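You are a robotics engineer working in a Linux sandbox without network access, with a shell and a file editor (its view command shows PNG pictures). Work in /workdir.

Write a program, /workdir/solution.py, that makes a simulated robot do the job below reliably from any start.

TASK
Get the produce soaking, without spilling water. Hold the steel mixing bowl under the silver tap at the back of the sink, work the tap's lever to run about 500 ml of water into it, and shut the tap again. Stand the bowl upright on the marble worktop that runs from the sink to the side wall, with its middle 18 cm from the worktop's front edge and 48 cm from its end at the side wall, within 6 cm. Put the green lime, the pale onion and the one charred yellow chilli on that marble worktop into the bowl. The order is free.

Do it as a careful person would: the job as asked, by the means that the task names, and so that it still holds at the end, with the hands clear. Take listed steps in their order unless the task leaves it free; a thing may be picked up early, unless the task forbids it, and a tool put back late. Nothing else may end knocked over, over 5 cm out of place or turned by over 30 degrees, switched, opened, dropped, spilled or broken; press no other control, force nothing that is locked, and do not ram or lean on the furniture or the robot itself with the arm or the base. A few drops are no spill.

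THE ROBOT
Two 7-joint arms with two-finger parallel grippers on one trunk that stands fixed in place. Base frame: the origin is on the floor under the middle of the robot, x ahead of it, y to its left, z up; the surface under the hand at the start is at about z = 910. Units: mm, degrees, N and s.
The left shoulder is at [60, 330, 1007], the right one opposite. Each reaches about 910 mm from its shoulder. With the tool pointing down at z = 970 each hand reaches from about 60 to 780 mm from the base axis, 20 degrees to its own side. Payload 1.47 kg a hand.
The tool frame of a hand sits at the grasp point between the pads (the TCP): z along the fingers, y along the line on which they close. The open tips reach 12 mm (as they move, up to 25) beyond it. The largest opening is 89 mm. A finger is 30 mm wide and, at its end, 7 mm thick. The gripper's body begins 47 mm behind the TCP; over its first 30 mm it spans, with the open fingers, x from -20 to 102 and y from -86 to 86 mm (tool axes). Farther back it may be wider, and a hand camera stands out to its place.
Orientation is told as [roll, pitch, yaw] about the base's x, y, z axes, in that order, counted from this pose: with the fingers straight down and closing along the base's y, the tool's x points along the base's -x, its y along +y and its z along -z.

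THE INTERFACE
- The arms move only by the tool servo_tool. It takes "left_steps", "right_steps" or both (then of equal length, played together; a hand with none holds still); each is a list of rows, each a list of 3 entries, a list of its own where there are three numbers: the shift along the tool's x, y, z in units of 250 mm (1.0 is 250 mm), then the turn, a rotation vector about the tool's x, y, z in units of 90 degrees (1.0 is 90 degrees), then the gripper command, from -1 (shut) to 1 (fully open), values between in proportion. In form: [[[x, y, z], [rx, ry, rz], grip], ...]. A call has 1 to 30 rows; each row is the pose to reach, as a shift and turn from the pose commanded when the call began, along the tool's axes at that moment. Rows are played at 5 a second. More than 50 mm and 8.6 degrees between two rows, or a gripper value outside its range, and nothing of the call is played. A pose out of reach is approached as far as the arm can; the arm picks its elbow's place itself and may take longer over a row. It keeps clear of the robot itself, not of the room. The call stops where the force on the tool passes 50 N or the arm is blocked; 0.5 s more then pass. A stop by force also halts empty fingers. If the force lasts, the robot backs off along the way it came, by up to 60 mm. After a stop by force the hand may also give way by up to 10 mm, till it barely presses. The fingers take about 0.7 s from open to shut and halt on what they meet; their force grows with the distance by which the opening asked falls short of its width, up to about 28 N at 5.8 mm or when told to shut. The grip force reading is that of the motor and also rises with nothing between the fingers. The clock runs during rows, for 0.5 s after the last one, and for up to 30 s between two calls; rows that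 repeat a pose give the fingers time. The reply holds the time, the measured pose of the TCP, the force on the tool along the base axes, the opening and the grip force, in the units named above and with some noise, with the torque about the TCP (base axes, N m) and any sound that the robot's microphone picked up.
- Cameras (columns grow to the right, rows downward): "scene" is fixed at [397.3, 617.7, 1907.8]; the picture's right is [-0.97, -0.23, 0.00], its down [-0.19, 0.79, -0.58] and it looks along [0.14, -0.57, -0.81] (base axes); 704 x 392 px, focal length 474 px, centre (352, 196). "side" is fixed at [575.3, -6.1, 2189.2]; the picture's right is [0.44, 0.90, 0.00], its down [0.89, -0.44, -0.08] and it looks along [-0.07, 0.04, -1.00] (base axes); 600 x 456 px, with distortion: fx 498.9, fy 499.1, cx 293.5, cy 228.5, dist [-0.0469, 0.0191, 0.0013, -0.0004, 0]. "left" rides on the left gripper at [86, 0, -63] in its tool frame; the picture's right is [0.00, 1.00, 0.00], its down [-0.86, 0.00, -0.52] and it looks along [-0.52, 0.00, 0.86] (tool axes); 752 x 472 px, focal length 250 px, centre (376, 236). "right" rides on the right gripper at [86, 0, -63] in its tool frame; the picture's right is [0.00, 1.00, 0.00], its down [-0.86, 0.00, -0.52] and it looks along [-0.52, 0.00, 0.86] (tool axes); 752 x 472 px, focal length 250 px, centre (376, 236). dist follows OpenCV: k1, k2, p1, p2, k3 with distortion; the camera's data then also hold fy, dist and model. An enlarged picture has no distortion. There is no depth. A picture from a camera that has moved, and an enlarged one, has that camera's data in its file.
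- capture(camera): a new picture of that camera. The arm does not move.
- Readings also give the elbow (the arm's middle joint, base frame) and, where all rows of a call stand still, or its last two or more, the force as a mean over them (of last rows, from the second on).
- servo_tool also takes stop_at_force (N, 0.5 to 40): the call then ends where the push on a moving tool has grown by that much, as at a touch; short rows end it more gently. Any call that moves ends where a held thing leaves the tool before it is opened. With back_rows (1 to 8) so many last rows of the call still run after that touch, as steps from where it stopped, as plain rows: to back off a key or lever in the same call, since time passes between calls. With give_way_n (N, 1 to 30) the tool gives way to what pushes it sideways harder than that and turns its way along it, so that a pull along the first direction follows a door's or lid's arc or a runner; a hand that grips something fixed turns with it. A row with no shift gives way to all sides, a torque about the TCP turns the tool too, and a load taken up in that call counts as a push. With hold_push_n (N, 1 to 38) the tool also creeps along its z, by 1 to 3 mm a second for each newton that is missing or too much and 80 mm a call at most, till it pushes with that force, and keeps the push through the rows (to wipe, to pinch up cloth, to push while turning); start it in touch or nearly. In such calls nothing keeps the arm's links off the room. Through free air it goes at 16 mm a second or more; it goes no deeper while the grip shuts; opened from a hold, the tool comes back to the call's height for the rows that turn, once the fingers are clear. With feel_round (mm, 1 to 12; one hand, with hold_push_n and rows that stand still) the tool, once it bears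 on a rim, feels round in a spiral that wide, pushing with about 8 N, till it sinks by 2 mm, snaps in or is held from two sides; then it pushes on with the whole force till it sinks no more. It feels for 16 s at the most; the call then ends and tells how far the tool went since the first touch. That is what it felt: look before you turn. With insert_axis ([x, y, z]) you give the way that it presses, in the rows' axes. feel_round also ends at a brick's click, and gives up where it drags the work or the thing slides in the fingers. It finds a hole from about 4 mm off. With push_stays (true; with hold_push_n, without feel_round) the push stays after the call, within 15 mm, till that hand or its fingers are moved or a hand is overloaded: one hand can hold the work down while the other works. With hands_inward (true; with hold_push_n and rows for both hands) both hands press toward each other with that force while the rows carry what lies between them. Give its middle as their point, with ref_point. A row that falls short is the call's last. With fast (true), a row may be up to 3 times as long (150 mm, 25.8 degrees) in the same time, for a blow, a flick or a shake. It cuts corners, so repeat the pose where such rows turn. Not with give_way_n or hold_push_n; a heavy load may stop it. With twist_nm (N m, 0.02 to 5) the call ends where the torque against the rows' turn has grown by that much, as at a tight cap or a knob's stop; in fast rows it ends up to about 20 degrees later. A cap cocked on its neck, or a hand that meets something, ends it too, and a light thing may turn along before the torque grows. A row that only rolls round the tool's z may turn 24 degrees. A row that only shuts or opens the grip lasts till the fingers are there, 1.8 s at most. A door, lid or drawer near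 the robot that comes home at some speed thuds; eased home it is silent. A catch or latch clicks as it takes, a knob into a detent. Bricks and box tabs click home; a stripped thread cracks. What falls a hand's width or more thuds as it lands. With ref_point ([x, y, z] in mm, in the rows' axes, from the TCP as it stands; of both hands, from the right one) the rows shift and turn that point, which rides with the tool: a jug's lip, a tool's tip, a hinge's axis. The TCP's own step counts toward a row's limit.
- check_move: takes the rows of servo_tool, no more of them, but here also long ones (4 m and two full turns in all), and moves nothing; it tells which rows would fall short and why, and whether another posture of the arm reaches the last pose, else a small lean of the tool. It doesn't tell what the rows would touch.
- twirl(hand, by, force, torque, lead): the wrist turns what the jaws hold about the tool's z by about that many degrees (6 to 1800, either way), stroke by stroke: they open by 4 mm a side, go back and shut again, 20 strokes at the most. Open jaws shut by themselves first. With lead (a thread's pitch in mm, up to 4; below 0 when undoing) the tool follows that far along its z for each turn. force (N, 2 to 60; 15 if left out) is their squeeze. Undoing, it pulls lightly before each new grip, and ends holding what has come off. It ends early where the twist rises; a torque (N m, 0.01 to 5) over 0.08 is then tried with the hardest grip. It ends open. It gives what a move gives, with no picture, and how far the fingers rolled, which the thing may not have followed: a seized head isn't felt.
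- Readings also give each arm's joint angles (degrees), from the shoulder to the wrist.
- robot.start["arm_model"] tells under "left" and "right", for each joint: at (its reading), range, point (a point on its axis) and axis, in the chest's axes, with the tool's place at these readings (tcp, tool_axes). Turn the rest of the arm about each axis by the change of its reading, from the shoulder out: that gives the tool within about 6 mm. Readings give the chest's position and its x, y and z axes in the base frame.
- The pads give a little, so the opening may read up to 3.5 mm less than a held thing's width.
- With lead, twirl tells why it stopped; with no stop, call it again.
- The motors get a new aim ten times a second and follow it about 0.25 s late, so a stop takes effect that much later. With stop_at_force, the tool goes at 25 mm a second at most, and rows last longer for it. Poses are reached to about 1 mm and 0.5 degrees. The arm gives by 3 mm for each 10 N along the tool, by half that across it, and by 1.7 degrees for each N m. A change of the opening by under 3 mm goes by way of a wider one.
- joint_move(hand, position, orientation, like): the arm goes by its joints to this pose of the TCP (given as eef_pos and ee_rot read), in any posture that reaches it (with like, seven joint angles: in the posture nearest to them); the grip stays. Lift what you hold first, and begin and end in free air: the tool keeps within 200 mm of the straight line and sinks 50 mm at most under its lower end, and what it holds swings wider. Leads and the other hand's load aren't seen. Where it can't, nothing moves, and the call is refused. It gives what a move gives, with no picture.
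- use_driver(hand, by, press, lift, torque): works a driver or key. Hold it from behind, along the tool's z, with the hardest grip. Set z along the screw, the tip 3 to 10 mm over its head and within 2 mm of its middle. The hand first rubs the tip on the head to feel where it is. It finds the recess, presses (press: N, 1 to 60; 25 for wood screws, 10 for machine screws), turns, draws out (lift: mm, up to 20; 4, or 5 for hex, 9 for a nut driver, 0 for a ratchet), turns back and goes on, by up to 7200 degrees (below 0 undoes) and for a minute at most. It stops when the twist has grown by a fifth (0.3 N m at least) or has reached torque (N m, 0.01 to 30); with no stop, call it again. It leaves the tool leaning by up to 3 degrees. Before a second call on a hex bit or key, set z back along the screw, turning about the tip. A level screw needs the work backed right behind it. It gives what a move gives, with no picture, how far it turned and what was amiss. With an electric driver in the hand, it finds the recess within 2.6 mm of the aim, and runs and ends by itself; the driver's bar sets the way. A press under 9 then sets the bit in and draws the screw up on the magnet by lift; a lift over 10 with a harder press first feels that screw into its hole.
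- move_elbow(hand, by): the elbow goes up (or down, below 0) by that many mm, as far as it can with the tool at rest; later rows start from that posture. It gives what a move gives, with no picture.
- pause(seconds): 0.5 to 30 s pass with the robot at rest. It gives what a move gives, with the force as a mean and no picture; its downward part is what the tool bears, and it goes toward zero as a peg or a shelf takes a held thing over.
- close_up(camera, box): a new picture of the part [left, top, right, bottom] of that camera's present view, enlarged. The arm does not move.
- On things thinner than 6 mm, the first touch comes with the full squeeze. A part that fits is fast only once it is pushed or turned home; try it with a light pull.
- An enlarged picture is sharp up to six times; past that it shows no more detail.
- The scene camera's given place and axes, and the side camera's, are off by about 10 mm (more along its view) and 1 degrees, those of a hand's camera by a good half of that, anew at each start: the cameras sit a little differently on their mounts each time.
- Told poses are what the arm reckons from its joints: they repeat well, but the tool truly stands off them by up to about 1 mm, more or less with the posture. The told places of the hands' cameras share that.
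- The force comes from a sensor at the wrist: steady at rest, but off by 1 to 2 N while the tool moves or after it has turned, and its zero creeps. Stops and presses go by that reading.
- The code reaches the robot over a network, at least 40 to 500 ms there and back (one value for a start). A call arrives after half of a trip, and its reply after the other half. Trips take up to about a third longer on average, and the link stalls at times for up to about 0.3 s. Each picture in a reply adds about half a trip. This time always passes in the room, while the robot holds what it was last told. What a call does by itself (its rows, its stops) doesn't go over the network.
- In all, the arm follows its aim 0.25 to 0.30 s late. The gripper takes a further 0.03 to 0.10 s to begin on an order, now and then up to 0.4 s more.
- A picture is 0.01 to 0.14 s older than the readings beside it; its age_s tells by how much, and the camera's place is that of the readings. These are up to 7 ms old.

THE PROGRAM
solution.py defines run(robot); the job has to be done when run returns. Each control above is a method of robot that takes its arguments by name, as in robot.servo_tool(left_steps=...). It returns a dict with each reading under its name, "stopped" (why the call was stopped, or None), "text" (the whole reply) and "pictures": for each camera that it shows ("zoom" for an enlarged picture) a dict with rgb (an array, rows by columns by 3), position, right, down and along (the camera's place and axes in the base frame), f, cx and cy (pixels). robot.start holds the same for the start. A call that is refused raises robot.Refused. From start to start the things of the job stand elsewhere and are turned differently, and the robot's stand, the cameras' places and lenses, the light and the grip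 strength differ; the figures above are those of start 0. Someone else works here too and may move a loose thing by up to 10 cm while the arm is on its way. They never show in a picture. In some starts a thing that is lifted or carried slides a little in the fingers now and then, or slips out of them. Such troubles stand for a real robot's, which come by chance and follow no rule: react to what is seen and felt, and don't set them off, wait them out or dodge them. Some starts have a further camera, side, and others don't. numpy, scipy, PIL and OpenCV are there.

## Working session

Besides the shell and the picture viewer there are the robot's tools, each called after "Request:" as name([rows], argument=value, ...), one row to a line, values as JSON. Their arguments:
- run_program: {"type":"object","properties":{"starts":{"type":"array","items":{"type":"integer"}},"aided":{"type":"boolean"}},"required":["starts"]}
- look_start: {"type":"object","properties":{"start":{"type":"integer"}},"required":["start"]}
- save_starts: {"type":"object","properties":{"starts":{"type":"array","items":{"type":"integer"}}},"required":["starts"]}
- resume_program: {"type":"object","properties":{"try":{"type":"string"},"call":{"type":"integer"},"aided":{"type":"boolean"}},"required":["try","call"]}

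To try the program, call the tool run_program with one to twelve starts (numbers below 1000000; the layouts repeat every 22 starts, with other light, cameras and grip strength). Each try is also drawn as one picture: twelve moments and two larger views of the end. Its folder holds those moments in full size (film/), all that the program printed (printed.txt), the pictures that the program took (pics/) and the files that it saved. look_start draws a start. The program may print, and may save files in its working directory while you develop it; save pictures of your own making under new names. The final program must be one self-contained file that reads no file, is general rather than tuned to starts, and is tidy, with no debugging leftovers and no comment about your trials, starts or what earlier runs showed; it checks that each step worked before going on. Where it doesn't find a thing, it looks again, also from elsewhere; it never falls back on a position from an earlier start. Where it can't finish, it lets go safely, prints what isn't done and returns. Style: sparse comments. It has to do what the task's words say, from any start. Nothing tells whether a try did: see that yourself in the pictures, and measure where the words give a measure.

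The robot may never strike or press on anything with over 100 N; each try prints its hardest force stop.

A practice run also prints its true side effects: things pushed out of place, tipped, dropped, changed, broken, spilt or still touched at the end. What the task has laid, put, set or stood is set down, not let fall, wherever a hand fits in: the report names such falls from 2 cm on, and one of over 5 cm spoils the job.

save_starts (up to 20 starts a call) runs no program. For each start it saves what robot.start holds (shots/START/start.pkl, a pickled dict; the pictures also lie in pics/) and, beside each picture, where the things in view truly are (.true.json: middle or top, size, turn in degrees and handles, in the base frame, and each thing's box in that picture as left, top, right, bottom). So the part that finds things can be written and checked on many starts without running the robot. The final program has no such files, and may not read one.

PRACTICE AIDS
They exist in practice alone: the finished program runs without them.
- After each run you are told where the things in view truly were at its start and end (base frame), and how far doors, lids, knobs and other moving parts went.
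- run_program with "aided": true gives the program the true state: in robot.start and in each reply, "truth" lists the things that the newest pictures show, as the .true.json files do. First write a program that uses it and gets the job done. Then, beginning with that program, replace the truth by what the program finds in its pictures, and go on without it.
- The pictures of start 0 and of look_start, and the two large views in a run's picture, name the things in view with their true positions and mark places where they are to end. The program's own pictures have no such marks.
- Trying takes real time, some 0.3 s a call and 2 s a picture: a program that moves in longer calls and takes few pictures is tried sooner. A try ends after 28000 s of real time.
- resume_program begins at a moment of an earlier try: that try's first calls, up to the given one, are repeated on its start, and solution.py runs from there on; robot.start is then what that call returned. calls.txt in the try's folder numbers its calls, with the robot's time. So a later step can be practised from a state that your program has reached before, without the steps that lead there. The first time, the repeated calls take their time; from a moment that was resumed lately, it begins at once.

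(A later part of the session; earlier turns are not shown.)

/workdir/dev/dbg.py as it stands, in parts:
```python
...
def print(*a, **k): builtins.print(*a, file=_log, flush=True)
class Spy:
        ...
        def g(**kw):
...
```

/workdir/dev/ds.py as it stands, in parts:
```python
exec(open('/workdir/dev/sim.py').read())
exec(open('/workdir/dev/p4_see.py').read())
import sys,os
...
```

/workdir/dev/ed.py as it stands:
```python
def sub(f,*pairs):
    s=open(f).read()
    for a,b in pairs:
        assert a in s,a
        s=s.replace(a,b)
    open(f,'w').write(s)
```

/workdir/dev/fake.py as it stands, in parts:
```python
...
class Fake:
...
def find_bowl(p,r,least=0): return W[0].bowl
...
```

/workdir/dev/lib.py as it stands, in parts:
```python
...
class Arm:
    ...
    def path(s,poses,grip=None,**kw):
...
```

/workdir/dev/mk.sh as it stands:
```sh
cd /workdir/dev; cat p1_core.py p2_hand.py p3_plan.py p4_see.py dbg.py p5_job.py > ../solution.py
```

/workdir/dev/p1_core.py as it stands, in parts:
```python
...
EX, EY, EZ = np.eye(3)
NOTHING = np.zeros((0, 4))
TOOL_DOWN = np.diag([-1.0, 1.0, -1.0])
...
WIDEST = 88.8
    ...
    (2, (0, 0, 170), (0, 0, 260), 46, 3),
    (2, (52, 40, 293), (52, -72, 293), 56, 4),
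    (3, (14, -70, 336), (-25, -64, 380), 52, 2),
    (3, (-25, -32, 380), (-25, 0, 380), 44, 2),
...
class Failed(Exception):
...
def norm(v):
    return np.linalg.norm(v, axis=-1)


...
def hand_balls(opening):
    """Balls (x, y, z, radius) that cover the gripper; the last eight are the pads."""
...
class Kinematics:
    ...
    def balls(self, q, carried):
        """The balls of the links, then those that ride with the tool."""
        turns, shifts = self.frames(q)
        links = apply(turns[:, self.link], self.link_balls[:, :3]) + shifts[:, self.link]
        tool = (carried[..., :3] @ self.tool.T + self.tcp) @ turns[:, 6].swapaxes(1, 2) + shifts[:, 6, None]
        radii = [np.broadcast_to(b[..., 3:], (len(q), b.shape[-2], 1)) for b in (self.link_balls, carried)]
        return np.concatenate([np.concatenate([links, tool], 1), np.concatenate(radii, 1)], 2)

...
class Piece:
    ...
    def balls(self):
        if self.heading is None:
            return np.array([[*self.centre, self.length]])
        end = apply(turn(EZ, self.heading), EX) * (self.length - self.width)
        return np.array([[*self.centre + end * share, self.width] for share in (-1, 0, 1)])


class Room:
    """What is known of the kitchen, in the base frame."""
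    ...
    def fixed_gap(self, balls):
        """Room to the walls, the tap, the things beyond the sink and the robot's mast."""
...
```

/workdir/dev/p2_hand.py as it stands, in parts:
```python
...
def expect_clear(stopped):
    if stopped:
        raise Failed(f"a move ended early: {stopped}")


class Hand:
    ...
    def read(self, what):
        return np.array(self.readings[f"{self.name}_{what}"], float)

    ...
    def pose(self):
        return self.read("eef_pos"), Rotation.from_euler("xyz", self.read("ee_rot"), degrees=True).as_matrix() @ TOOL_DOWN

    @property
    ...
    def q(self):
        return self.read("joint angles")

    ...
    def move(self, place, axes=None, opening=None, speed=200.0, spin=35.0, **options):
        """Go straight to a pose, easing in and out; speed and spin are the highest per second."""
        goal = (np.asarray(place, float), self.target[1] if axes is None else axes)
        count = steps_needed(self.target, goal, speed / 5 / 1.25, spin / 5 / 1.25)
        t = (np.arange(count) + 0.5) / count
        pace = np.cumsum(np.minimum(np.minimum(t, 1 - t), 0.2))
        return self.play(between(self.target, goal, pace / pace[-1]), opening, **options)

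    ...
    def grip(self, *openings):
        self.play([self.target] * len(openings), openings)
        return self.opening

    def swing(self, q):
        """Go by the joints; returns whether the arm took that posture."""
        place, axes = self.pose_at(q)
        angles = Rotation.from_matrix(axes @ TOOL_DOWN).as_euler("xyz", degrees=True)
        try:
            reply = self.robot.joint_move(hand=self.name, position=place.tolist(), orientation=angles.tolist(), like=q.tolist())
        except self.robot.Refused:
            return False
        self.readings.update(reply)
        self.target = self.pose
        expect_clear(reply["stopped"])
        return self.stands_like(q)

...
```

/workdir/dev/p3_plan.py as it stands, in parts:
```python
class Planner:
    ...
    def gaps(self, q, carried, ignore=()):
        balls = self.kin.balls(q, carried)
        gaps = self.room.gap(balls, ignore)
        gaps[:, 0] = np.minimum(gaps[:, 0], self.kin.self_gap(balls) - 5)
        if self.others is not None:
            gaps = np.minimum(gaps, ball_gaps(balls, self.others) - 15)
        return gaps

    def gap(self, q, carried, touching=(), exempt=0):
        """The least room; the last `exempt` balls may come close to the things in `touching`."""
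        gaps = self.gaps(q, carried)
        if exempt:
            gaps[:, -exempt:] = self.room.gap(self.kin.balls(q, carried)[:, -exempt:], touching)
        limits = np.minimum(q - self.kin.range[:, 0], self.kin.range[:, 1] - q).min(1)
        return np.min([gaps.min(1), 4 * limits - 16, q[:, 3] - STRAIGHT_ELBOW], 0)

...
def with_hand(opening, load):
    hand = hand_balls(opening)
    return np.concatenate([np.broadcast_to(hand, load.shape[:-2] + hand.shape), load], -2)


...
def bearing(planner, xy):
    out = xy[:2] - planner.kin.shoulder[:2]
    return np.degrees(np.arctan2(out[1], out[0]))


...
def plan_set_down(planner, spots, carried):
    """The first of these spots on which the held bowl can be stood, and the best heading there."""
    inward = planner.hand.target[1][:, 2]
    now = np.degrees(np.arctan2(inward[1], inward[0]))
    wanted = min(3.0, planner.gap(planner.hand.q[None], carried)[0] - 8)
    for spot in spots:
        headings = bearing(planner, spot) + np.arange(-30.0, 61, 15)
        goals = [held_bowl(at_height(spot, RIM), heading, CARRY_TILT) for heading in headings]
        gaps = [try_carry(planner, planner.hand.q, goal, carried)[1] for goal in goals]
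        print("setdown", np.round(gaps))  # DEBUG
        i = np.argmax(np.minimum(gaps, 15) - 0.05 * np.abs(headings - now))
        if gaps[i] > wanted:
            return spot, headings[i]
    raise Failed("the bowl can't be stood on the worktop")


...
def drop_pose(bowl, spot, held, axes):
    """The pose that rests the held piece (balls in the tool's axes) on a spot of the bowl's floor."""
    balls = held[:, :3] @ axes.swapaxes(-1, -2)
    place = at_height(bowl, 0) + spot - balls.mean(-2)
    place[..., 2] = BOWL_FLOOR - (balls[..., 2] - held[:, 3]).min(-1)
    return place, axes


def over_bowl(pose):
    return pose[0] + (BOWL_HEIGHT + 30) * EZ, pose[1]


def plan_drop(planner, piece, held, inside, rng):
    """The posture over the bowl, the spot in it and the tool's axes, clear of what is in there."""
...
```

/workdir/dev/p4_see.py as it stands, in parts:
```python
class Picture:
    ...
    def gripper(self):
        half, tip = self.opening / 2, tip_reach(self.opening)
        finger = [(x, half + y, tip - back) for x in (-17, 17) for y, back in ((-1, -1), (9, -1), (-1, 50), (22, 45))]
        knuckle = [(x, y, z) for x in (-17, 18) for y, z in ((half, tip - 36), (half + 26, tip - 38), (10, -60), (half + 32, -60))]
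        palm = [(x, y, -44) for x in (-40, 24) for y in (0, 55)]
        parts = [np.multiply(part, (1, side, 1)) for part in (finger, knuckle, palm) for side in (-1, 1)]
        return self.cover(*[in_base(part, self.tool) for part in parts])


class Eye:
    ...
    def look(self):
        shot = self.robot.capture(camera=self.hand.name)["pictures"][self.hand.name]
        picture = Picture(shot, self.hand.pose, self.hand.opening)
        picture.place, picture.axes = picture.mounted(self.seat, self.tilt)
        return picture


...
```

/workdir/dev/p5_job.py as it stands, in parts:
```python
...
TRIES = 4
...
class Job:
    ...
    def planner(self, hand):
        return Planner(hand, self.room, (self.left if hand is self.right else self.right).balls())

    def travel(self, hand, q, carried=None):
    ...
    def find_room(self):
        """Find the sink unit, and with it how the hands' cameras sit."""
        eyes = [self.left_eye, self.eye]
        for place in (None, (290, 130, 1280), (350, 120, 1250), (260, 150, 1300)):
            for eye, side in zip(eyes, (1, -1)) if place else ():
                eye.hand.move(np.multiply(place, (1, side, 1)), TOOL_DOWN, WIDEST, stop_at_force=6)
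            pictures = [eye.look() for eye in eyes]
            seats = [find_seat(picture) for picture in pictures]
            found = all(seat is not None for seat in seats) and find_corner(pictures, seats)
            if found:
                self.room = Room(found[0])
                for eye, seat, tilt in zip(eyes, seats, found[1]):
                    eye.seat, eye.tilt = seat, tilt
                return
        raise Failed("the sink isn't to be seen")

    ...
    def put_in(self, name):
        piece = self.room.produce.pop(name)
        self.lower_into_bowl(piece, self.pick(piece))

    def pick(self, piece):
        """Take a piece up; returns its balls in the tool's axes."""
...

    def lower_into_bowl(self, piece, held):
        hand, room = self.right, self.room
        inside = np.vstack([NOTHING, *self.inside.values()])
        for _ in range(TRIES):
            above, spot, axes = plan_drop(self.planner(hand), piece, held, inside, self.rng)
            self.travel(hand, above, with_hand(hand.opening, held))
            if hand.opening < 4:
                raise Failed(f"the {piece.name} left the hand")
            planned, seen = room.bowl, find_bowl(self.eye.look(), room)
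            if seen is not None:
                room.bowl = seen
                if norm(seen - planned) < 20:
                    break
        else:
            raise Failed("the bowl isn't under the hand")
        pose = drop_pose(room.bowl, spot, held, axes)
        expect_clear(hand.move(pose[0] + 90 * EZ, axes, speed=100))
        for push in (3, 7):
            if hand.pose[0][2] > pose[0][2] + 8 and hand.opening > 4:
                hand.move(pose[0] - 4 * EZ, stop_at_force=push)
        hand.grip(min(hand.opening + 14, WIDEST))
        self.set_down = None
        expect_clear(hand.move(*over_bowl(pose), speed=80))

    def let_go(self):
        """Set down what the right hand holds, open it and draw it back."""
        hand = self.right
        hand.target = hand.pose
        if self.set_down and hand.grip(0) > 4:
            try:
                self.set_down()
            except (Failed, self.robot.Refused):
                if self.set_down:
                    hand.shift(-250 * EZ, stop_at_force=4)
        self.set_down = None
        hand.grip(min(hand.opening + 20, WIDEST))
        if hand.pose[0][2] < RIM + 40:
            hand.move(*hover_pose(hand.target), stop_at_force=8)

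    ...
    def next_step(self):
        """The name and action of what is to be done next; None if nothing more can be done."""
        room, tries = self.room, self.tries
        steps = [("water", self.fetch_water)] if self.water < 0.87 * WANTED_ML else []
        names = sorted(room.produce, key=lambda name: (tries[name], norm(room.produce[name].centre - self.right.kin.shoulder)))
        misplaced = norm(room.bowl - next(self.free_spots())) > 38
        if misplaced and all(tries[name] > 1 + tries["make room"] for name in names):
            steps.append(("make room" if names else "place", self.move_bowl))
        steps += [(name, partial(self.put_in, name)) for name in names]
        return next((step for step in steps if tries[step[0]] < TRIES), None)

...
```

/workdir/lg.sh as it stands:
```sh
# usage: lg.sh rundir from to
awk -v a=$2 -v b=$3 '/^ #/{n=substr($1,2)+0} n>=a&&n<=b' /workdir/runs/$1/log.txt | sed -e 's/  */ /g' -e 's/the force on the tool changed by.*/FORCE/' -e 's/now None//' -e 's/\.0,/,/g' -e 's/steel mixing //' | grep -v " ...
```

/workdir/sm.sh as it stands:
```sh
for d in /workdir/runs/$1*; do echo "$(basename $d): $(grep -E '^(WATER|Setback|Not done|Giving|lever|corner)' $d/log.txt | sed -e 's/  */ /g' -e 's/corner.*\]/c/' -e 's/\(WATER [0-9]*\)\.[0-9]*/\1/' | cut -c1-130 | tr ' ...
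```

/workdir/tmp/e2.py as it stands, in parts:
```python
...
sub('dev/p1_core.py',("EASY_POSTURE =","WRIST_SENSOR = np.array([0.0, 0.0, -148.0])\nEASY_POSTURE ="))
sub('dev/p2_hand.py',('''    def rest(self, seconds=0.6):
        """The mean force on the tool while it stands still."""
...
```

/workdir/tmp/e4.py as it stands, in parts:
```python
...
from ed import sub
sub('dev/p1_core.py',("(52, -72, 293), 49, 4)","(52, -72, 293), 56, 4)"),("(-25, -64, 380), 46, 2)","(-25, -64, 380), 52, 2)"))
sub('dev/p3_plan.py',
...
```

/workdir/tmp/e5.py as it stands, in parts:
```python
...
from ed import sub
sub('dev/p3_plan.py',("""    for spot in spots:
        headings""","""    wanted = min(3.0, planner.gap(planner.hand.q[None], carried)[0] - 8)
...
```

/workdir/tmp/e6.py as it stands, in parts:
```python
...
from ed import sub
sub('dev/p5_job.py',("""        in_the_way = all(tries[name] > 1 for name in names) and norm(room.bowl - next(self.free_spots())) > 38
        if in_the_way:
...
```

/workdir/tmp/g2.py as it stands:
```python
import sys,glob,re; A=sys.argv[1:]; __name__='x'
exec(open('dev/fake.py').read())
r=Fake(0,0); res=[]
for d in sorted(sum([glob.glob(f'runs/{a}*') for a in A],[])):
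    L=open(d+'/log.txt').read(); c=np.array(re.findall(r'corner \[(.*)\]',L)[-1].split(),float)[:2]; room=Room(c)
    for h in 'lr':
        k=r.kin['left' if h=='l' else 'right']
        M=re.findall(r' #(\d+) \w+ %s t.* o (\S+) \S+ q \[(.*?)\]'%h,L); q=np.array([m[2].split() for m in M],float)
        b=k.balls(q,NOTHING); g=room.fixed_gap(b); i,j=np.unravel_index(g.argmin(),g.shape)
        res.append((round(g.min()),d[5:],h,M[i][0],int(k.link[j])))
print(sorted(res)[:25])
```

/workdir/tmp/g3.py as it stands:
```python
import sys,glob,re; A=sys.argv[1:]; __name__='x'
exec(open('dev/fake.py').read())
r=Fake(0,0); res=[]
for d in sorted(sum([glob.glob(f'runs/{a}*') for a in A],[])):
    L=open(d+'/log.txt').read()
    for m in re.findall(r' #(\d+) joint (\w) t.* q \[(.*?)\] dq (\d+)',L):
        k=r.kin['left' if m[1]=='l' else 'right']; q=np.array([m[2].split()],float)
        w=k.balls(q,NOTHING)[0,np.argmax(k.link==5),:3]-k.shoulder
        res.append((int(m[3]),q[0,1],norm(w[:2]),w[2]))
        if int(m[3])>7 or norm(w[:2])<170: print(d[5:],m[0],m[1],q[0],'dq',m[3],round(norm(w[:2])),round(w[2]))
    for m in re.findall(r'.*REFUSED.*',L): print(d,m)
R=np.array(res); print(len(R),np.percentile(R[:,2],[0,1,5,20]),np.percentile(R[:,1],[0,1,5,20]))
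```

Request:
run_program(starts=[59,43,52], aided=true)

```text
start 59: the program ran to its end; ended at 464 s after 253 calls; force stops 0; side effects: none; picture: runs/023_start59/film.png
truly, at the start (base frame, mm): steel mixing bowl middle [408.0, -103.0, 972.0], turned 25.0 degrees; sink unit worktop top [535.0, -270.0, 910.0], turned -90.0 degrees; roasted chilli middle [361.0, -387.0, 920.0], turned 59.0 degrees; lime middle [248.0, -390.0, 934.0]; onion middle [652.0, -241.0, 949.0], turned -20.0 degrees
truly, at the end (base frame, mm): steel mixing bowl middle [399.0, -91.0, 972.0], turned 81.0 degrees; sink unit worktop top [535.0, -270.0, 910.0], turned -90.0 degrees; roasted chilli middle [397.0, -60.0, 924.0], turned -172.0 degrees; lime middle [439.0, -89.0, 937.0]; onion middle [386.0, -119.0, 953.0], turned 56.0 degrees; tap spout middle [697.0, 318.0, 1182.0], turned to 0.0 degrees (shut 0.0, open 60.0); dish soap block middle [600.0, 655.0, 928.0], turned -90.0 degrees; soap dish middle [600.0, 655.0, 918.0], turned -90.0 degrees
truly, parts that move: tap spout turns from 0 (shut) to 60 (open) degrees: 0 at the start, 0 to 0 on the way, 0 at the end; kitchen scale tare button slides from 0 (shut) to 2 (open) mm: -0 at the start, -0 to -0 on the way, -0 at the end; tap lever turns from 0 (shut) to 40 (open) degrees: 0 at the start, 0 to 15.2 on the way, -0 at the end; sink unit cupboard door turns from 0 (shut) to 94 (open) degrees: 0 at the start, 0 to 0 on the way, 0 at the end

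start 43: the program ran to its end; ended at 543 s after 244 calls; force stops 0; side effects: none; picture: runs/023_start43/film.png
truly, at the start (base frame, mm): steel mixing bowl middle [469.0, 3.0, 972.0], turned 1.0 degrees; sink unit worktop top [585.0, -220.0, 910.0], turned -90.0 degrees; roasted chilli middle [333.0, -396.0, 920.0], turned 73.0 degrees; lime middle [481.0, -343.0, 934.0]; onion middle [604.0, -321.0, 949.0], turned -112.0 degrees
truly, at the end (base frame, mm): steel mixing bowl middle [466.0, -36.0, 972.0], turned 67.0 degrees; sink unit worktop top [585.0, -220.0, 910.0], turned -90.0 degrees; roasted chilli middle [496.0, -63.0, 924.0], turned -138.0 degrees; lime middle [496.0, -8.0, 938.0]; onion middle [435.0, -45.0, 954.0], turned -123.0 degrees; tap spout middle [747.0, 368.0, 1182.0], turned to 0.0 degrees (shut 0.0, open 60.0); sponge middle [480.0, 700.0, 926.0]
truly, parts that move: tap spout turns from 0 (shut) to 60 (open) degrees: 0 at the start, 0 to 0 on the way, 0 at the end; tap lever turns from 0 (shut) to 40 (open) degrees: 0 at the start, 0 to 15 on the way, -0 at the end

start 52: the program ran to its end; ended at 525 s after 267 calls; force stops 0; side effects: none; picture: runs/023_start52/film.png
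truly, at the start (base frame, mm): steel mixing bowl middle [696.0, -155.0, 972.0], turned -13.0 degrees; sink unit worktop top [635.0, -320.0, 910.0], turned -90.0 degrees; roasted chilli middle [366.0, -554.0, 920.0], turned 135.0 degrees; lime middle [447.0, -361.0, 934.0]; onion middle [646.0, -461.0, 949.0], turned 125.0 degrees
truly, at the end (base frame, mm): steel mixing bowl middle [498.0, -143.0, 972.0], turned 44.0 degrees; sink unit worktop top [635.0, -320.0, 910.0], turned -90.0 degrees; roasted chilli middle [482.0, -123.0, 926.0], turned 136.0 degrees; lime middle [471.0, -164.0, 938.0]; onion middle [534.0, -135.0, 955.0], turned -67.0 degrees; sponge middle [530.0, 600.0, 926.0]
truly, parts that move: tap spout turns from 0 (shut) to 60 (open) degrees: 0 at the start, 0 to 0 on the way, 0 at the end; tap lever turns from 0 (shut) to 40 (open) degrees: 0 at the start, 0 to 14.8 on the way, -0 at the end; sink unit cupboard door turns from 0 (shut) to 94 (open) degrees: 0 at the start, 0 to 0 on the way, 0 at the end
```

```bash
cd /workdir; bash dev/mk.sh; bash sm.sh 023; grep -c -E "leant|REFUSED" runs/023*/log.txt; python3 tmp/g3.py 023 | awk '$(NF-2)>25'
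```

```text
023_start43: c 0.62;lever [-0.2 1.5 0. ] 0.94;WATER 524;lever [ 0.2 -1.5 0. ] 0.91;Setback: INJECTED put back;Setback: the onion left the hand;Setback: the chilli left the hand;Setback: a move ended early: stopped in row 3 (right hand): the arm was blocked (forearm on something outside); the commanded pose;Setback: a move ended early: stopped (right hand): the arm was blocked (forearm on something outside); the commanded pose is now t;
023_start52: c 0.71;lever [ 0.5 -0.5 0. ] 0.97;WATER 509;lever [-0.2 -0.5 0. ] 0.97;Setback: INJECTED put back;Setback: the onion left the hand;Setback: the chilli left the hand;
023_start59: c 0.7;Setback: the bowl isn't where it was;lever [ 0.5 -0.5 0. ] 0.97;WATER 502;lever [0. 0. 0.] 0.98;Setback: INJECTED put back;Setback: the chilli left the hand;Setback: the onion left the hand;
runs/023_start43/log.txt:4
runs/023_start52/log.txt:0
runs/023_start59/log.txt:0
023_start43 199 r [ 41. -44.  20. 129.  -6.  75. -41.] dq 44 194 343
```

```bash
cd /workdir; bash lg.sh 023_start43 190 204 250 | grep -v -E "TRUTH|round|circles"; cat > tmp/g.py <<'E'
import sys; sys.argv=['x']; __name__='x'
exec(open('dev/fake.py').read())
import re
r=Fake(0,0); k=r.kin['right']; room=Room([270,-520])
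for m in re.findall(r' #(19\d|20[0-3]) \w+ r t.* o (\S+) \S+ q \[(.*?)\]',open('runs/023_start43/log.txt').read()):
    b=k.balls(np.array([m[2].split()],float),hand_balls(20)); g=room.fixed_gap(b)[0]; i=g.argmin(); print(m[0],round(g.min()),i,b[0,i],g[6:18])
E
python3 tmp/g.py
```

```text
 #190 servo r t417.5 p [436 -4 992] F [-0.4, 1.1, 2.2] T [0, 0.01, -0.03] o 50.4 0.0 q [ 24 5 27 109 -25 70 14]
 #191 servo r t419.0 p [435 -4 991] F [-0.66, 1.51, 1.9] T [-0.05, 0.04, 0.07] o 15.2 26.8 q [ 24 6 27 108 -25 70 14]
 #192 servo r t420.5 p [ 441 -9 1004] F [0.3, -0.4, -8.4] T [0.44, 0.58, -0.04] o 17.3 25.1 q [ 25 5 27 108 -30 73 15]
setdown [ -10. -55. -81. -89. -81. -56. -100.]
 #193 servo r t428.9 p [ 299 -42 1033] F [-0.4, 0.5, -10.6] T [-0.27, 1.11, 0.03] o 17.7 25.3 q [ 44 -36 14 145 -14 52 -38]
 #194 servo r t431.9 p [ 296 -42 1003] F [0, -0.5, -8.2] T [-0.14, 0.64, 0.0] o 17.7 25.6 q [ 44 -36 15 150 -14 47 -37] stopped in row 10 (right hand): FORCE
 #195 servo r t434.9 p [ 296 -40 1004] F [-0.16, -0.11, -1.76] T [0.04, -0.02, 0.0] o 50.0 0.1 q [ 44 -36 14 149 -14 47 -37]
 #196 servo r t439.7 p [ 267 -45 1053] F [-0.1, 0.1, 0.1] T [-0.02, -0.01, -0.01] o 50.0 0.0 q [ 41 -42 19 144 -7 58 -42] the right forearm leant on something, up to 71 N stopped in row 3 (right hand): the arm was blocked (forearm on something outsid
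Setback: a move ended early: stopped in row 3 (right hand): the arm was blocked (forearm on something outside); the commanded pose is now the measured one
 #197 servo r t441.2 p [ 267 -45 1053] F [-0.09, -0.02, 0.18] T [-0.02, -0.01, -0.02] o 69.9 0.0 q [ 41 -42 19 144 -7 58 -42]
 #198 servo r t446.2 p [ 230 -49 1143] F [0.3, 0.2, -0.3] T [-0.02, 0.02, -0.01] o 69.9 0.0 q [ 42 -44 20 130 -6 75 -43] the right forearm leant on something, up to 47 N
view [0. 1. 0.] 72 [ 1.3 -53. 13.8 122.2 7.8 68.1 2.3]
 #199 joint r t448.1 p [ 237 -52 1145] F [0.4, 0, -0.1] T [-0.01, 0.05, 0.0] o 69.9 0.0 q [ 41 -44 20 129 -6 75 -41] dq 44 the right forearm leant on something, up to 47 N stopped (right hand): the arm was blocked (forearm on something outside); the 
Setback: a move ended early: stopped (right hand): the arm was blocked (forearm on something outside); the commanded pose is now the measured one
 #200 servo r t449.6 p [ 237 -52 1145] F [0.12, 0.01, -0.17] T [-0.02, 0.01, 0.0] o 88.7 0.1 q [ 41 -44 20 129 -6 75 -41] the right forearm leant on something, up to 11 N
view [-0. -1. 0.] 96 [ -7.3 -54.6 19.5 121. 10.7 69.7 8.2]
 #201 joint r t452.1 p [ 422 -193 1209] F [0.3, 0.1, -0.5] T [-0.04, 0, -0.04] o 88.7 0.1 q [ -8 -49 22 131 11 54 8] dq 0
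 #202 servo r t453.6 p [ 358 -191 1276] F [0.1, 0.2, -0.5] T [-0.05, -0.02, -0.03] o 88.7 0.1 q [ -6 -54 19 121 10 69 9]
 #203 capture right
view [-0. -0. 1.] 71 [ -2.8 -21.8 6.3 103. 0.5 56.1 2.4]
 #204 joint r t456.8 p [ 549 -291 1296] F [0.3, 0, -0.3] T [-0.04, 0, -0.01] o 88.7 0.0 q [ -3 -22 6 103 1 56 2] dq 0
190 139 11 [ 172. -325. 1292.   56.] [152. 153. 185. 187. 163. 139. 187. 234. 256. 224. 228. 237.]
191 141 11 [ 176. -323. 1290.   56.] [153. 155. 186. 189. 165. 141. 189. 236. 258. 227. 231. 241.]
192 141 11 [ 172. -323. 1292.   56.] [152. 154. 184. 187. 164. 141. 189. 236. 252. 220. 224. 233.]
193 11 11 [  15. -453. 1284.   56.] [ 56.  38.  74.  53.  32.  11.  63. 113. 139. 157. 190. 185.]
194 13 11 [  15. -451. 1285.   56.] [ 56.  38.  74.  54.  33.  13.  66. 117. 143. 160. 193. 183.]
195 11 11 [  15. -453. 1284.   56.] [ 56.  38.  74.  53.  32.  11.  64. 114. 140. 158. 191. 186.]
196 2 11 [ -14. -462. 1273.   56.] [ 50.  30.  64.  44.  23.   2.  53. 102. 128. 146. 181. 177.]
197 2 11 [ -14. -462. 1273.   56.] [ 50.  30.  64.  44.  23.   2.  53. 102. 128. 146. 181. 177.]
198 -4 11 [ -19. -468. 1269.   56.] [ 44.  23.  56.  36.  16.  -4.  42.  86. 111. 128. 166. 179.]
199 -2 11 [ -21. -466. 1269.   56.] [ 46.  26.  59.  39.  18.  -2.  42.  86. 111. 129. 166. 178.]
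200 -2 11 [ -21. -466. 1269.   56.] [ 46.  26.  59.  39.  18.  -2.  42.  86. 111. 129. 166. 178.]
201 111 11 [-117. -353. 1256.   56.] [167. 171. 136. 170. 147. 111. 134. 156. 179. 148. 150. 161.]
202 104 11 [-139. -360. 1238.   56.] [162. 166. 147. 175. 139. 104. 126. 148. 186. 156. 148. 147.]
```

```bash
cd /workdir; pkill -f fake.py; wc -l tmp/f2.txt; grep FAIL tmp/f2.txt | cut -c1-700; cat > tmp/e7.py <<'E'
import sys; sys.path.insert(0,'dev')
from ed import sub
sub('dev/p3_plan.py',("""    wanted = min(3.0, planner.gap(planner.hand.q[None], carried)[0] - 8)
""",""),("if gaps[i] > wanted:","if gaps[i] > 4:"),
("headings = bearing(planner, spot) + np.arange(-30.0, 61, 15)","headings = np.append(bearing(planner, spot) + np.arange(-45.0, 46, 15), now)"))
sub('dev/p1_core.py',("    (2, (52, 40, 293), (52, -72, 293), 56, 4),","    (2, (52, 40, 293), (52, -84, 293), 56, 4),"),("(3, (14, -70, 336), (-25, -64, 380), 52, 2)","(3, (14, -78, 336), (-25, -70, 380), 52, 2)"))
E
python3 tmp/e7.py; sed -i "s/for h in 'lr'/for h in 'r'/" tmp/g2.py; python3 tmp/g2.py 017 018 020 021;  (timeout 500 python3 dev/fake.py "range(3000,3060)" f > tmp/f0.txt 2>&1 & timeout 500 python3 dev/fake.py "[s for s in range(500,1500) if Fake(s,0).corner[0]<300 and Fake(s,0).corner[1]>-530]" f > tmp/f1.txt 2>&1; wait); wc -l tmp/f0.txt tmp/f1.txt; grep FAIL tmp/f[01].txt | cut -c1-700; grep -oh "Setback: [^;]*\|!row" tmp/f[01].txt | sort | uniq -c
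```

```text
45 tmp/f2.txt
[(8, '021_start10444', 'r', '87', 2), (9, '018_start53', 'r', '5', 2), (9, '020_start60', 'r', '84', 2), (17, '020_start59', 'r', '58', 2), (18, '017_start44', 'r', '52', 2), (18, '020_start56', 'r', '53', 2), (18, '021_start3007', 'r', '59', 2), (19, '018_start45', 'r', '11', 2), (19, '020_start43', 'r', '66', 2), (19, '021_start4100', 'r', '85', 4), (20, '020_start64', 'r', '75', 4), (22, '018_start52', 'r', '150', 4), (24, '017_start47', 'r', '73', 4), (26, '020_start42', 'r', '65', 4), (26, '020_start58', 'r', '96', 2), (27, '018_start55', 'r', '112', 2), (27, '021_start5555', 'r', '118', 2), (29, '020_start61', 'r', '81', 4), (29, '021_start7013', 'r', '6', 2), (32, '017_start41', 'r', '74', 4), (32, '021_start2002', 'r', '124', 2), (33, '018_start54', 'r', '11', 2), (33, '021_start77777', 'r', '61', 4), (34, '021_start1001', 'r', '97', 3), (36, '018_start51', 'r', '63', 4)]
  19 tmp/f0.txt
  17 tmp/f1.txt
  36 total
      2 Setback: the bowl isn't where it was
      9 Setback: the chilli left the hand
      7 Setback: the lime left the hand
      8 Setback: the onion left the hand
```

```bash
cd /workdir; cat > dev/final.sh <<'E'
cd /workdir/dev; cat p1_core.py p2_hand.py p3_plan.py p4_see.py p5_job.py | grep -v "# DEBUG" > ../solution.py
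E
bash dev/final.sh; wc solution.py; python3 -m pyflakes solution.py 2>&1 | head; awk 'length>125{print FILENAME":"NR": "length}' solution.py; grep -n "#\|print(\|open(" solution.py; python3 - <<'E'
import ast,collections
t=ast.parse(open('/workdir/solution.py').read())
use=collections.Counter([n.id for n in ast.walk(t) if isinstance(n,ast.Name) and isinstance(n.ctx,ast.Load)]+[n.attr for n in ast.walk(t) if isinstance(n,ast.Attribute) and isinstance(n.ctx,ast.Load)])
for n in ast.walk(t):
    nm=n.name if isinstance(n,(ast.FunctionDef,ast.ClassDef)) else n.id if isinstance(n,ast.Name) else n.attr if isinstance(n,ast.Attribute) else (n.asname or n.name) if isinstance(n,ast.alias) else None
    if nm and not use[nm] and nm not in('_','__init__','run'): print('unused',nm)
for f in ast.walk(t):
    if isinstance(f,ast.FunctionDef):
        ld={n.id for n in ast.walk(f) if isinstance(n,ast.Name) and isinstance(n.ctx,ast.Load)}
        st={n.id for n in ast.walk(f) if isinstance(n,ast.Name) and isinstance(n.ctx,ast.Store)}|{a.arg for a in f.args.args}
        if st-ld-{'_','self'}: print(f.name,st-ld)
E
```

```text
 1423  7828 64737 solution.py
python3.13: No module named pyflakes
solution.py:382: 128
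solution.py:430: 131
solution.py:807: 131
solution.py:1381: 127
27:# The shape of the sink unit. Its x and y count from the worktop's front corner
28:# at the side wall, which is found in the pictures.
40:# Edges that show in the pictures: end, end, way to the lighter side.
60:# Capsules (link, end, end, radius, balls) of the right arm standing straight up,
61:# from its shoulder. The left arm is its mirror image.
1040:# Where the right camera stands and what it looks at, from the worktop's corner.
1401:                print(f"Setback: {trouble}")
1421:        print(f"Giving up: {trouble}")
1423:        print(f"Not done: {item}")
```

```bash
cd /workdir; python3 - <<'E'
import re,glob,collections
R=collections.defaultdict(list)
for d in sorted(glob.glob('runs/01[678]*')+glob.glob('runs/02[0-3]*')):
    L=open(d+'/log.txt').read().split('\n'); name=None; S=[]
    for l in L:
        if l.startswith('drop'): name=l.split()[1]; S=[]
        if l.startswith('Setback'): name=None
        m=re.match(r' #\d+ servo r .* p \[(.*?)\] .* o (\S+)',l)
        if m and name: S.append(int(m[1].split()[2]))
        if l.startswith('view') and name: R[name].append(S[-2]-S[-1]+155); name=None
for n in R: print(n,sorted(collections.Counter(R[n]).items()))
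E
cat > tmp/e8.py <<'E'
import sys,re; sys.path.insert(0,'dev')
from ed import sub
s=open('dev/p5_job.py').read()
a=s.index("    def lower_into_bowl"); b=s.index("    def let_go")
s=s[:a]+'''    def lower_into_bowl(self, piece, held):
        """Rest the held piece in the bowl; returns whether it got down there."""
        hand, room = self.right, self.room
        inside = np.vstack([NOTHING, *self.inside.values()])
        above, spot, axes = plan_drop(self.planner(hand), piece, held, inside, self.rng)
        self.travel(hand, above, with_hand(hand.opening, held))
        if hand.opening < 4:
            raise Failed(f"the {piece.name} left the hand")
        planned, seen = room.bowl, find_bowl(self.eye.look(), room)
        if seen is None:
            return False
        room.bowl = seen
        if norm(seen - planned) > 20:
            return False
        pose = drop_pose(seen, spot, held, axes)
        expect_clear(hand.move(pose[0] + 135 * EZ, axes, speed=100))
        for push in (3, 7):
            if hand.pose[0][2] > pose[0][2] + 8 and hand.opening > 4:
                hand.move(pose[0] - 4 * EZ, stop_at_force=push)
        down = hand.pose[0][2] < pose[0][2] + 35
        if down:
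            hand.grip(min(hand.opening + 14, WIDEST))
            self.set_down = None
        expect_clear(hand.move(*over_bowl(pose), speed=80))
        return down

'''+s[b:]
open('dev/p5_job.py','w').write(s)
sub('dev/p5_job.py',("""        self.lower_into_bowl(piece, self.pick(piece))
""","""        held = self.pick(piece)
        if not any(self.lower_into_bowl(piece, held) for _ in range(TRIES)):
            raise Failed(f"the {piece.name} can't be set down in the bowl")
"""),
("""        names = sorted(room.produce, key=lambda name: (tries[name], norm(room.produce[name].centre - self.right.kin.shoulder)))
""","""        reach = {name: norm(piece.centre - self.right.kin.shoulder) for name, piece in room.produce.items()}
        names = sorted(reach, key=lambda name: (tries[name], reach[name]))
"""),
("""        for place in (None, (290, 130, 1280), (350, 120, 1250), (260, 150, 1300)):
            for eye, side in zip(eyes, (1, -1)) if place else ():
                eye.hand.move(np.multiply(place, (1, side, 1)), TOOL_DOWN, WIDEST, stop_at_force=6)
""","""        for place in (None, (290, 130, 1280), (350, 120, 1250), (260, 150, 1300)):
            if place:
                self.left.move(place, TOOL_DOWN, WIDEST, stop_at_force=6)
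                self.right.move(np.multiply(place, (1, -1, 1)), TOOL_DOWN, WIDEST, stop_at_force=6)
"""))
sub('dev/p2_hand.py',("""        return self.read("eef_pos"), Rotation.from_euler("xyz", self.read("ee_rot"), degrees=True).as_matrix() @ TOOL_DOWN
""","""        turned = Rotation.from_euler("xyz", self.read("ee_rot"), degrees=True)
        return self.read("eef_pos"), turned.as_matrix() @ TOOL_DOWN
"""),("""position=place.tolist(), orientation=angles.tolist(), like=q.tolist())""","""position=place.tolist(),
                                          orientation=angles.tolist(), like=q.tolist())"""))
sub('dev/p4_see.py',("""        knuckle = [(x, y, z) for x in (-17, 18) for y, z in""","""        knuckle = [(x, y, z) for x in (-17, 18)
                   for y, z in"""))
E
python3 tmp/e8.py; bash dev/mk.sh; python3 dev/fake.py "[1,2]" f | cut -c1-200
```

```text
chilli [(-5, 2), (-4, 17), (-3, 5), (-2, 4), (-1, 4), (0, 4), (1, 3), (2, 1), (3, 3), (4, 3), (5, 1), (6, 1), (13, 1), (14, 1), (18, 1), (69, 1), (70, 7), (71, 2)]
lime [(-5, 3), (-4, 15), (-3, 11), (-2, 14), (-1, 2), (0, 1), (1, 2), (7, 1), (8, 1)]
onion [(-4, 5), (-3, 5), (-2, 4), (-1, 7), (0, 5), (1, 6), (2, 6), (3, 5), (4, 2), (5, 2), (6, 2), (7, 1), (16, 1)]
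1 ok 110 29s [ 320. -520.] b[150. 517.] chilli[124. 159.] lime[402. 213.] onion[390.  52.] h136 | ~hang 28; ~slip chilli; Setback: the chilli left the hand; ~moved bowl [213. 396.]; ~moved bowl [296. 
2 ok 113 29s [ 320. -620.] b[287. 430.] chilli[185. 200.] lime[418. 223.] onion[527. 298.] h149 | ~hang 27; ~moved lime [453. 166.]; ~moved bowl [164. 515.]; ~slip onion; Setback: the onion left the h
```

Request:
run_program(starts=[200001,310003,420012,530027,640009,750016,860041,970034,123456,234567,345678,456789])

```text
start 200001: the program ran to its end; ended at 308 s after 146 calls; force stops 0; side effects: spilled 135 ml or g; something was spilt; pressed on wallx+ with the arm or base; picture: runs/024_start200001/film.png
truly, at the start (base frame, mm): steel mixing bowl middle [469.0, 3.0, 972.0], turned 1.0 degrees; sink unit worktop top [585.0, -220.0, 910.0], turned -90.0 degrees; roasted chilli middle [333.0, -396.0, 920.0], turned 73.0 degrees; lime middle [481.0, -343.0, 934.0]; onion middle [604.0, -321.0, 949.0], turned -112.0 degrees
truly, at the end (base frame, mm): steel mixing bowl middle [453.0, -32.0, 972.0], turned -42.0 degrees; sink unit worktop top [585.0, -220.0, 910.0], turned -90.0 degrees; roasted chilli middle [443.0, -53.0, 924.0], turned 64.0 degrees; lime middle [443.0, 6.0, 937.0]; onion middle [489.0, -36.0, 955.0], turned 36.0 degrees; tap spout middle [747.0, 368.0, 1182.0], turned to 0.0 degrees (shut 0.0, open 60.0); sponge middle [480.0, 700.0, 926.0]
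truly, parts that move: tap spout turns from 0 (shut) to 60 (open) degrees: 0 at the start, 0 to 0 on the way, 0 at the end; tap lever turns from 0 (shut) to 40 (open) degrees: 0 at the start, 0 to 15.4 on the way, -0 at the end

start 310003: the program ran to its end; ended at 288 s after 117 calls; force stops 0; side effects: none; picture: runs/024_start310003/film.png
truly, at the start (base frame, mm): steel mixing bowl middle [573.0, -246.0, 972.0], turned -92.0 degrees; sink unit worktop top [685.0, -319.0, 910.0], turned -90.0 degrees; roasted chilli middle [534.0, -562.0, 920.0], turned 76.0 degrees; lime middle [699.0, -490.0, 934.0]; onion middle [886.0, -274.0, 949.0], turned 88.0 degrees
truly, at the end (base frame, mm): steel mixing bowl middle [551.0, -146.0, 972.0], turned -83.0 degrees; sink unit worktop top [685.0, -319.0, 910.0], turned -90.0 degrees; roasted chilli middle [534.0, -171.0, 925.0], turned 83.0 degrees; lime middle [589.0, -165.0, 938.0]; onion middle [565.0, -108.0, 956.0], turned 5.0 degrees; sponge middle [580.0, 600.0, 926.0]
truly, parts that move: tap lever turns from 0 (shut) to 40 (open) degrees: 0 at the start, 0 to 14.8 on the way, -0 at the end; tap spout turns from 0 (shut) to 60 (open) degrees: 0 at the start, 0 to 0 on the way, -0 at the end

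start 420012: the program ran to its end; ended at 243 s after 118 calls; force stops 0; side effects: lime was let fall 3 cm into its place; picture: runs/024_start420012/film.png
truly, at the start (base frame, mm): steel mixing bowl middle [443.0, -113.0, 972.0], turned -71.0 degrees; sink unit worktop top [635.0, -270.0, 910.0], turned -90.0 degrees; roasted chilli middle [520.0, -510.0, 920.0], turned -61.0 degrees; lime middle [713.0, -385.0, 934.0]; onion middle [655.0, -495.0, 949.0], turned 61.0 degrees
truly, at the end (base frame, mm): steel mixing bowl middle [502.0, -93.0, 972.0], turned -52.0 degrees; sink unit worktop top [635.0, -270.0, 910.0], turned -90.0 degrees; roasted chilli middle [535.0, -115.0, 925.0], turned -95.0 degrees; lime middle [483.0, -125.0, 938.0]; onion middle [485.0, -63.0, 953.0], turned -43.0 degrees; tap spout middle [797.0, 318.0, 1182.0], turned to 0.0 degrees (shut 0.0, open 60.0)
truly, parts that move: tap spout turns from 0 (shut) to 60 (open) degrees: 0 at the start, 0 to 0 on the way, 0 at the end; tap lever turns from 0 (shut) to 40 (open) degrees: 0 at the start, 0 to 15.2 on the way, -0 at the end

start 530027: the program ran to its end; ended at 270 s after 119 calls; force stops 0; side effects: none; picture: runs/024_start530027/film.png
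truly, at the start (base frame, mm): steel mixing bowl middle [541.0, -80.0, 972.0], turned -90.0 degrees; sink unit worktop top [635.0, -270.0, 910.0], turned -90.0 degrees; roasted chilli middle [458.0, -486.0, 920.0], turned -62.0 degrees; lime middle [785.0, -230.0, 934.0]; onion middle [589.0, -437.0, 949.0], turned -118.0 degrees
truly, at the end (base frame, mm): steel mixing bowl middle [503.0, -90.0, 972.0], turned -95.0 degrees; sink unit worktop top [635.0, -270.0, 910.0], turned -90.0 degrees; roasted chilli middle [538.0, -103.0, 929.0], turned -19.0 degrees; lime middle [521.0, -52.0, 939.0]; onion middle [469.0, -91.0, 954.0], turned -79.0 degrees; sponge middle [530.0, 650.0, 926.0]; tap spout middle [797.0, 318.0, 1182.0], turned to 0.0 degrees (shut 0.0, open 60.0)
truly, parts that move: tap spout turns from 0 (shut) to 60 (open) degrees: 0 at the start, 0 to 0 on the way, 0 at the end; tap lever turns from 0 (shut) to 40 (open) degrees: 0 at the start, 0 to 15.4 on the way, -0 at the end

start 640009: the program ran to its end; ended at 272 s after 117 calls; force stops 0; side effects: none; picture: runs/024_start640009/film.png
truly, at the start (base frame, mm): steel mixing bowl middle [531.0, -211.0, 972.0], turned -8.0 degrees; roasted chilli middle [486.0, -532.0, 920.0], turned 79.0 degrees; lime middle [642.0, -534.0, 934.0]; onion middle [847.0, -400.0, 949.0], turned -64.0 degrees; tap spout middle [797.0, 268.0, 1182.0], turned to 0.0 degrees (shut 0.0, open 60.0)
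truly, at the end (base frame, mm): steel mixing bowl middle [503.0, -141.0, 972.0], turned -4.0 degrees; sink unit worktop top [635.0, -319.0, 910.0], turned -90.0 degrees; roasted chilli middle [512.0, -173.0, 926.0], turned 76.0 degrees; lime middle [464.0, -128.0, 938.0]; onion middle [522.0, -110.0, 954.0], turned -159.0 degrees; sponge middle [530.0, 600.0, 926.0]
truly, parts that move: tap spout turns from 0 (shut) to 60 (open) degrees: 0 at the start, 0 to 0 on the way, 0 at the end; tap lever turns from 0 (shut) to 40 (open) degrees: 0 at the start, 0 to 14.8 on the way, -0 at the end

start 750016: the program ran to its end; ended at 256 s after 118 calls; force stops 0; side effects: none; picture: runs/024_start750016/film.png
truly, at the start (base frame, mm): steel mixing bowl middle [566.0, -94.0, 972.0], turned -93.0 degrees; sink unit worktop top [635.0, -270.0, 910.0], turned -90.0 degrees; roasted chilli middle [409.0, -383.0, 920.0], turned 166.0 degrees; lime middle [639.0, -435.0, 934.0]; onion middle [624.0, -530.0, 949.0], turned -99.0 degrees
truly, at the end (base frame, mm): steel mixing bowl middle [502.0, -91.0, 972.0], turned -93.0 degrees; sink unit worktop top [635.0, -270.0, 910.0], turned -90.0 degrees; roasted chilli middle [487.0, -131.0, 931.0], turned -113.0 degrees; lime middle [543.0, -89.0, 938.0]; onion middle [471.0, -77.0, 953.0], turned 94.0 degrees; sponge middle [530.0, 650.0, 926.0]; tap spout middle [797.0, 318.0, 1182.0], turned to 0.0 degrees (shut 0.0, open 60.0)
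truly, parts that move: tap spout turns from 0 (shut) to 60 (open) degrees: 0 at the start, 0 to 0 on the way, 0 at the end; tap lever turns from 0 (shut) to 40 (open) degrees: 0 at the start, 0 to 14.7 on the way, -0 at the end; sink unit cupboard door turns from 0 (shut) to 94 (open) degrees: 0 at the start, 0 to 0 on the way, 0 at the end

start 860041: the program ran to its end; ended at 276 s after 116 calls; force stops 0; side effects: none; picture: runs/024_start860041/film.png
truly, at the start (base frame, mm): steel mixing bowl middle [586.0, -80.0, 972.0], turned -90.0 degrees; sink unit worktop top [685.0, -270.0, 910.0], turned -90.0 degrees; roasted chilli middle [477.0, -372.0, 920.0], turned 87.0 degrees; lime middle [671.0, -466.0, 934.0]; onion middle [779.0, -274.0, 949.0], turned 155.0 degrees
truly, at the end (base frame, mm): steel mixing bowl middle [548.0, -100.0, 972.0], turned -62.0 degrees; sink unit worktop top [685.0, -270.0, 910.0], turned -90.0 degrees; roasted chilli middle [578.0, -116.0, 926.0], turned 130.0 degrees; lime middle [515.0, -122.0, 938.0]; onion middle [529.0, -67.0, 955.0], turned 105.0 degrees
truly, parts that move: tap lever turns from 0 (shut) to 40 (open) degrees: 0 at the start, 0 to 15.5 on the way, 0 at the end; tap spout turns from 0 (shut) to 60 (open) degrees: 0 at the start, 0 to 0 on the way, 0 at the end; sink unit cupboard door turns from 0 (shut) to 94 (open) degrees: 0 at the start, 0 to 0 on the way, 0 at the end

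start 970034: the program ran to its end; ended at 274 s after 117 calls; force stops 0; side effects: none; picture: runs/024_start970034/film.png
truly, at the start (base frame, mm): steel mixing bowl middle [443.0, -113.0, 972.0], turned -71.0 degrees; sink unit worktop top [635.0, -269.0, 910.0], turned -90.0 degrees; roasted chilli middle [520.0, -510.0, 920.0], turned -61.0 degrees; lime middle [713.0, -385.0, 934.0]; onion middle [655.0, -495.0, 949.0], turned 61.0 degrees
truly, at the end (base frame, mm): steel mixing bowl middle [511.0, -102.0, 972.0], turned -49.0 degrees; sink unit worktop top [635.0, -269.0, 910.0], turned -90.0 degrees; roasted chilli middle [528.0, -137.0, 930.0], turned -59.0 degrees; lime middle [476.0, -123.0, 938.0]; onion middle [520.0, -67.0, 954.0], turned -104.0 degrees; sponge middle [530.0, 650.0, 926.0]; tap spout middle [797.0, 318.0, 1182.0], turned to 0.0 degrees (shut 0.0, open 60.0)
truly, parts that move: tap spout turns from 0 (shut) to 60 (open) degrees: 0 at the start, 0 to 0 on the way, 0 at the end; tap lever turns from 0 (shut) to 40 (open) degrees: 0 at the start, 0 to 14.9 on the way, 0 at the end

start 123456: the program ran to its end; ended at 255 s after 119 calls; force stops 0; side effects: none; picture: runs/024_start123456/film.png
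truly, at the start (base frame, mm): steel mixing bowl middle [566.0, -94.0, 972.0], turned -93.0 degrees; sink unit worktop top [635.0, -269.0, 910.0], turned -90.0 degrees; roasted chilli middle [409.0, -383.0, 920.0], turned 166.0 degrees; lime middle [640.0, -435.0, 934.0]; onion middle [624.0, -530.0, 949.0], turned -99.0 degrees
truly, at the end (base frame, mm): steel mixing bowl middle [502.0, -89.0, 972.0], turned -91.0 degrees; sink unit worktop top [635.0, -269.0, 910.0], turned -90.0 degrees; lime middle [543.0, -89.0, 938.0]; onion middle [472.0, -69.0, 954.0], turned 100.0 degrees; sponge middle [530.0, 650.0, 926.0]; tap spout middle [797.0, 318.0, 1182.0], turned to 0.0 degrees (shut 0.0, open 60.0)
truly, parts that move: tap spout turns from 0 (shut) to 60 (open) degrees: 0 at the start, 0 to 0 on the way, 0 at the end; tap lever turns from 0 (shut) to 40 (open) degrees: 0 at the start, 0 to 15.1 on the way, -0 at the end; sink unit cupboard door turns from 0 (shut) to 94 (open) degrees: 0 at the start, 0 to 0 on the way, 0 at the end

start 234567: the program ran to its end; ended at 257 s after 119 calls; force stops 0; side effects: none; picture: runs/024_start234567/film.png
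truly, at the start (base frame, mm): steel mixing bowl middle [541.0, -80.0, 972.0], turned -90.0 degrees; sink unit worktop top [635.0, -269.0, 910.0], turned -90.0 degrees; roasted chilli middle [458.0, -486.0, 920.0], turned -62.0 degrees; lime middle [785.0, -230.0, 934.0]; onion middle [589.0, -437.0, 949.0], turned -118.0 degrees
truly, at the end (base frame, mm): steel mixing bowl middle [499.0, -89.0, 972.0], turned -93.0 degrees; sink unit worktop top [635.0, -269.0, 910.0], turned -90.0 degrees; roasted chilli middle [536.0, -97.0, 929.0], turned -24.0 degrees; lime middle [498.0, -46.0, 939.0]; onion middle [467.0, -101.0, 955.0], turned -104.0 degrees; tap spout middle [797.0, 318.0, 1182.0], turned to 0.0 degrees (shut 0.0, open 60.0)
truly, parts that move: tap spout turns from 0 (shut) to 60 (open) degrees: 0 at the start, 0 to 0 on the way, 0 at the end; tap lever turns from 0 (shut) to 40 (open) degrees: 0 at the start, 0 to 14.9 on the way, -0 at the end

start 345678: the program ran to its end; ended at 256 s after 119 calls; force stops 0; side effects: none; picture: runs/024_start345678/film.png
truly, at the start (base frame, mm): steel mixing bowl middle [566.0, -94.0, 972.0], turned -93.0 degrees; sink unit worktop top [635.0, -270.0, 910.0], turned -90.0 degrees; roasted chilli middle [409.0, -383.0, 920.0], turned 166.0 degrees; lime middle [639.0, -435.0, 934.0]; onion middle [624.0, -530.0, 949.0], turned -99.0 degrees
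truly, at the end (base frame, mm): steel mixing bowl middle [502.0, -87.0, 972.0], turned -91.0 degrees; sink unit worktop top [635.0, -270.0, 910.0], turned -90.0 degrees; roasted chilli middle [487.0, -132.0, 932.0], turned -114.0 degrees; lime middle [543.0, -88.0, 938.0]; onion middle [479.0, -88.0, 947.0], turned 175.0 degrees; tap spout middle [797.0, 318.0, 1182.0], turned to 0.0 degrees (shut 0.0, open 60.0)
truly, parts that move: tap spout turns from 0 (shut) to 60 (open) degrees: 0 at the start, 0 to 0 on the way, 0 at the end; tap lever turns from 0 (shut) to 40 (open) degrees: 0 at the start, 0 to 14.7 on the way, 0 at the end; sink unit cupboard door turns from 0 (shut) to 94 (open) degrees: 0 at the start, 0 to 0 on the way, 0 at the end

start 456789: the program ran to its end; ended at 249 s after 124 calls; force stops 0; side effects: none; picture: runs/024_start456789/film.png
truly, at the start (base frame, mm): steel mixing bowl middle [541.0, -80.0, 972.0], turned -90.0 degrees; sink unit worktop top [635.0, -270.0, 910.0], turned -90.0 degrees; roasted chilli middle [458.0, -486.0, 920.0], turned -62.0 degrees; lime middle [785.0, -230.0, 934.0]; onion middle [589.0, -437.0, 949.0], turned -118.0 degrees
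truly, at the end (base frame, mm): steel mixing bowl middle [508.0, -93.0, 972.0], turned -74.0 degrees; sink unit worktop top [635.0, -270.0, 910.0], turned -90.0 degrees; roasted chilli middle [534.0, -131.0, 932.0], turned -37.0 degrees; lime middle [477.0, -121.0, 938.0]; onion middle [515.0, -57.0, 955.0], turned 137.0 degrees; sponge middle [530.0, 650.0, 926.0]; tap spout middle [797.0, 318.0, 1182.0], turned to 0.0 degrees (shut 0.0, open 60.0)
truly, parts that move: tap spout turns from 0 (shut) to 60 (open) degrees: 0 at the start, 0 to 0 on the way, 0 at the end; tap lever turns from 0 (shut) to 40 (open) degrees: 0 at the start, 0 to 14.8 on the way, -0 at the end
```

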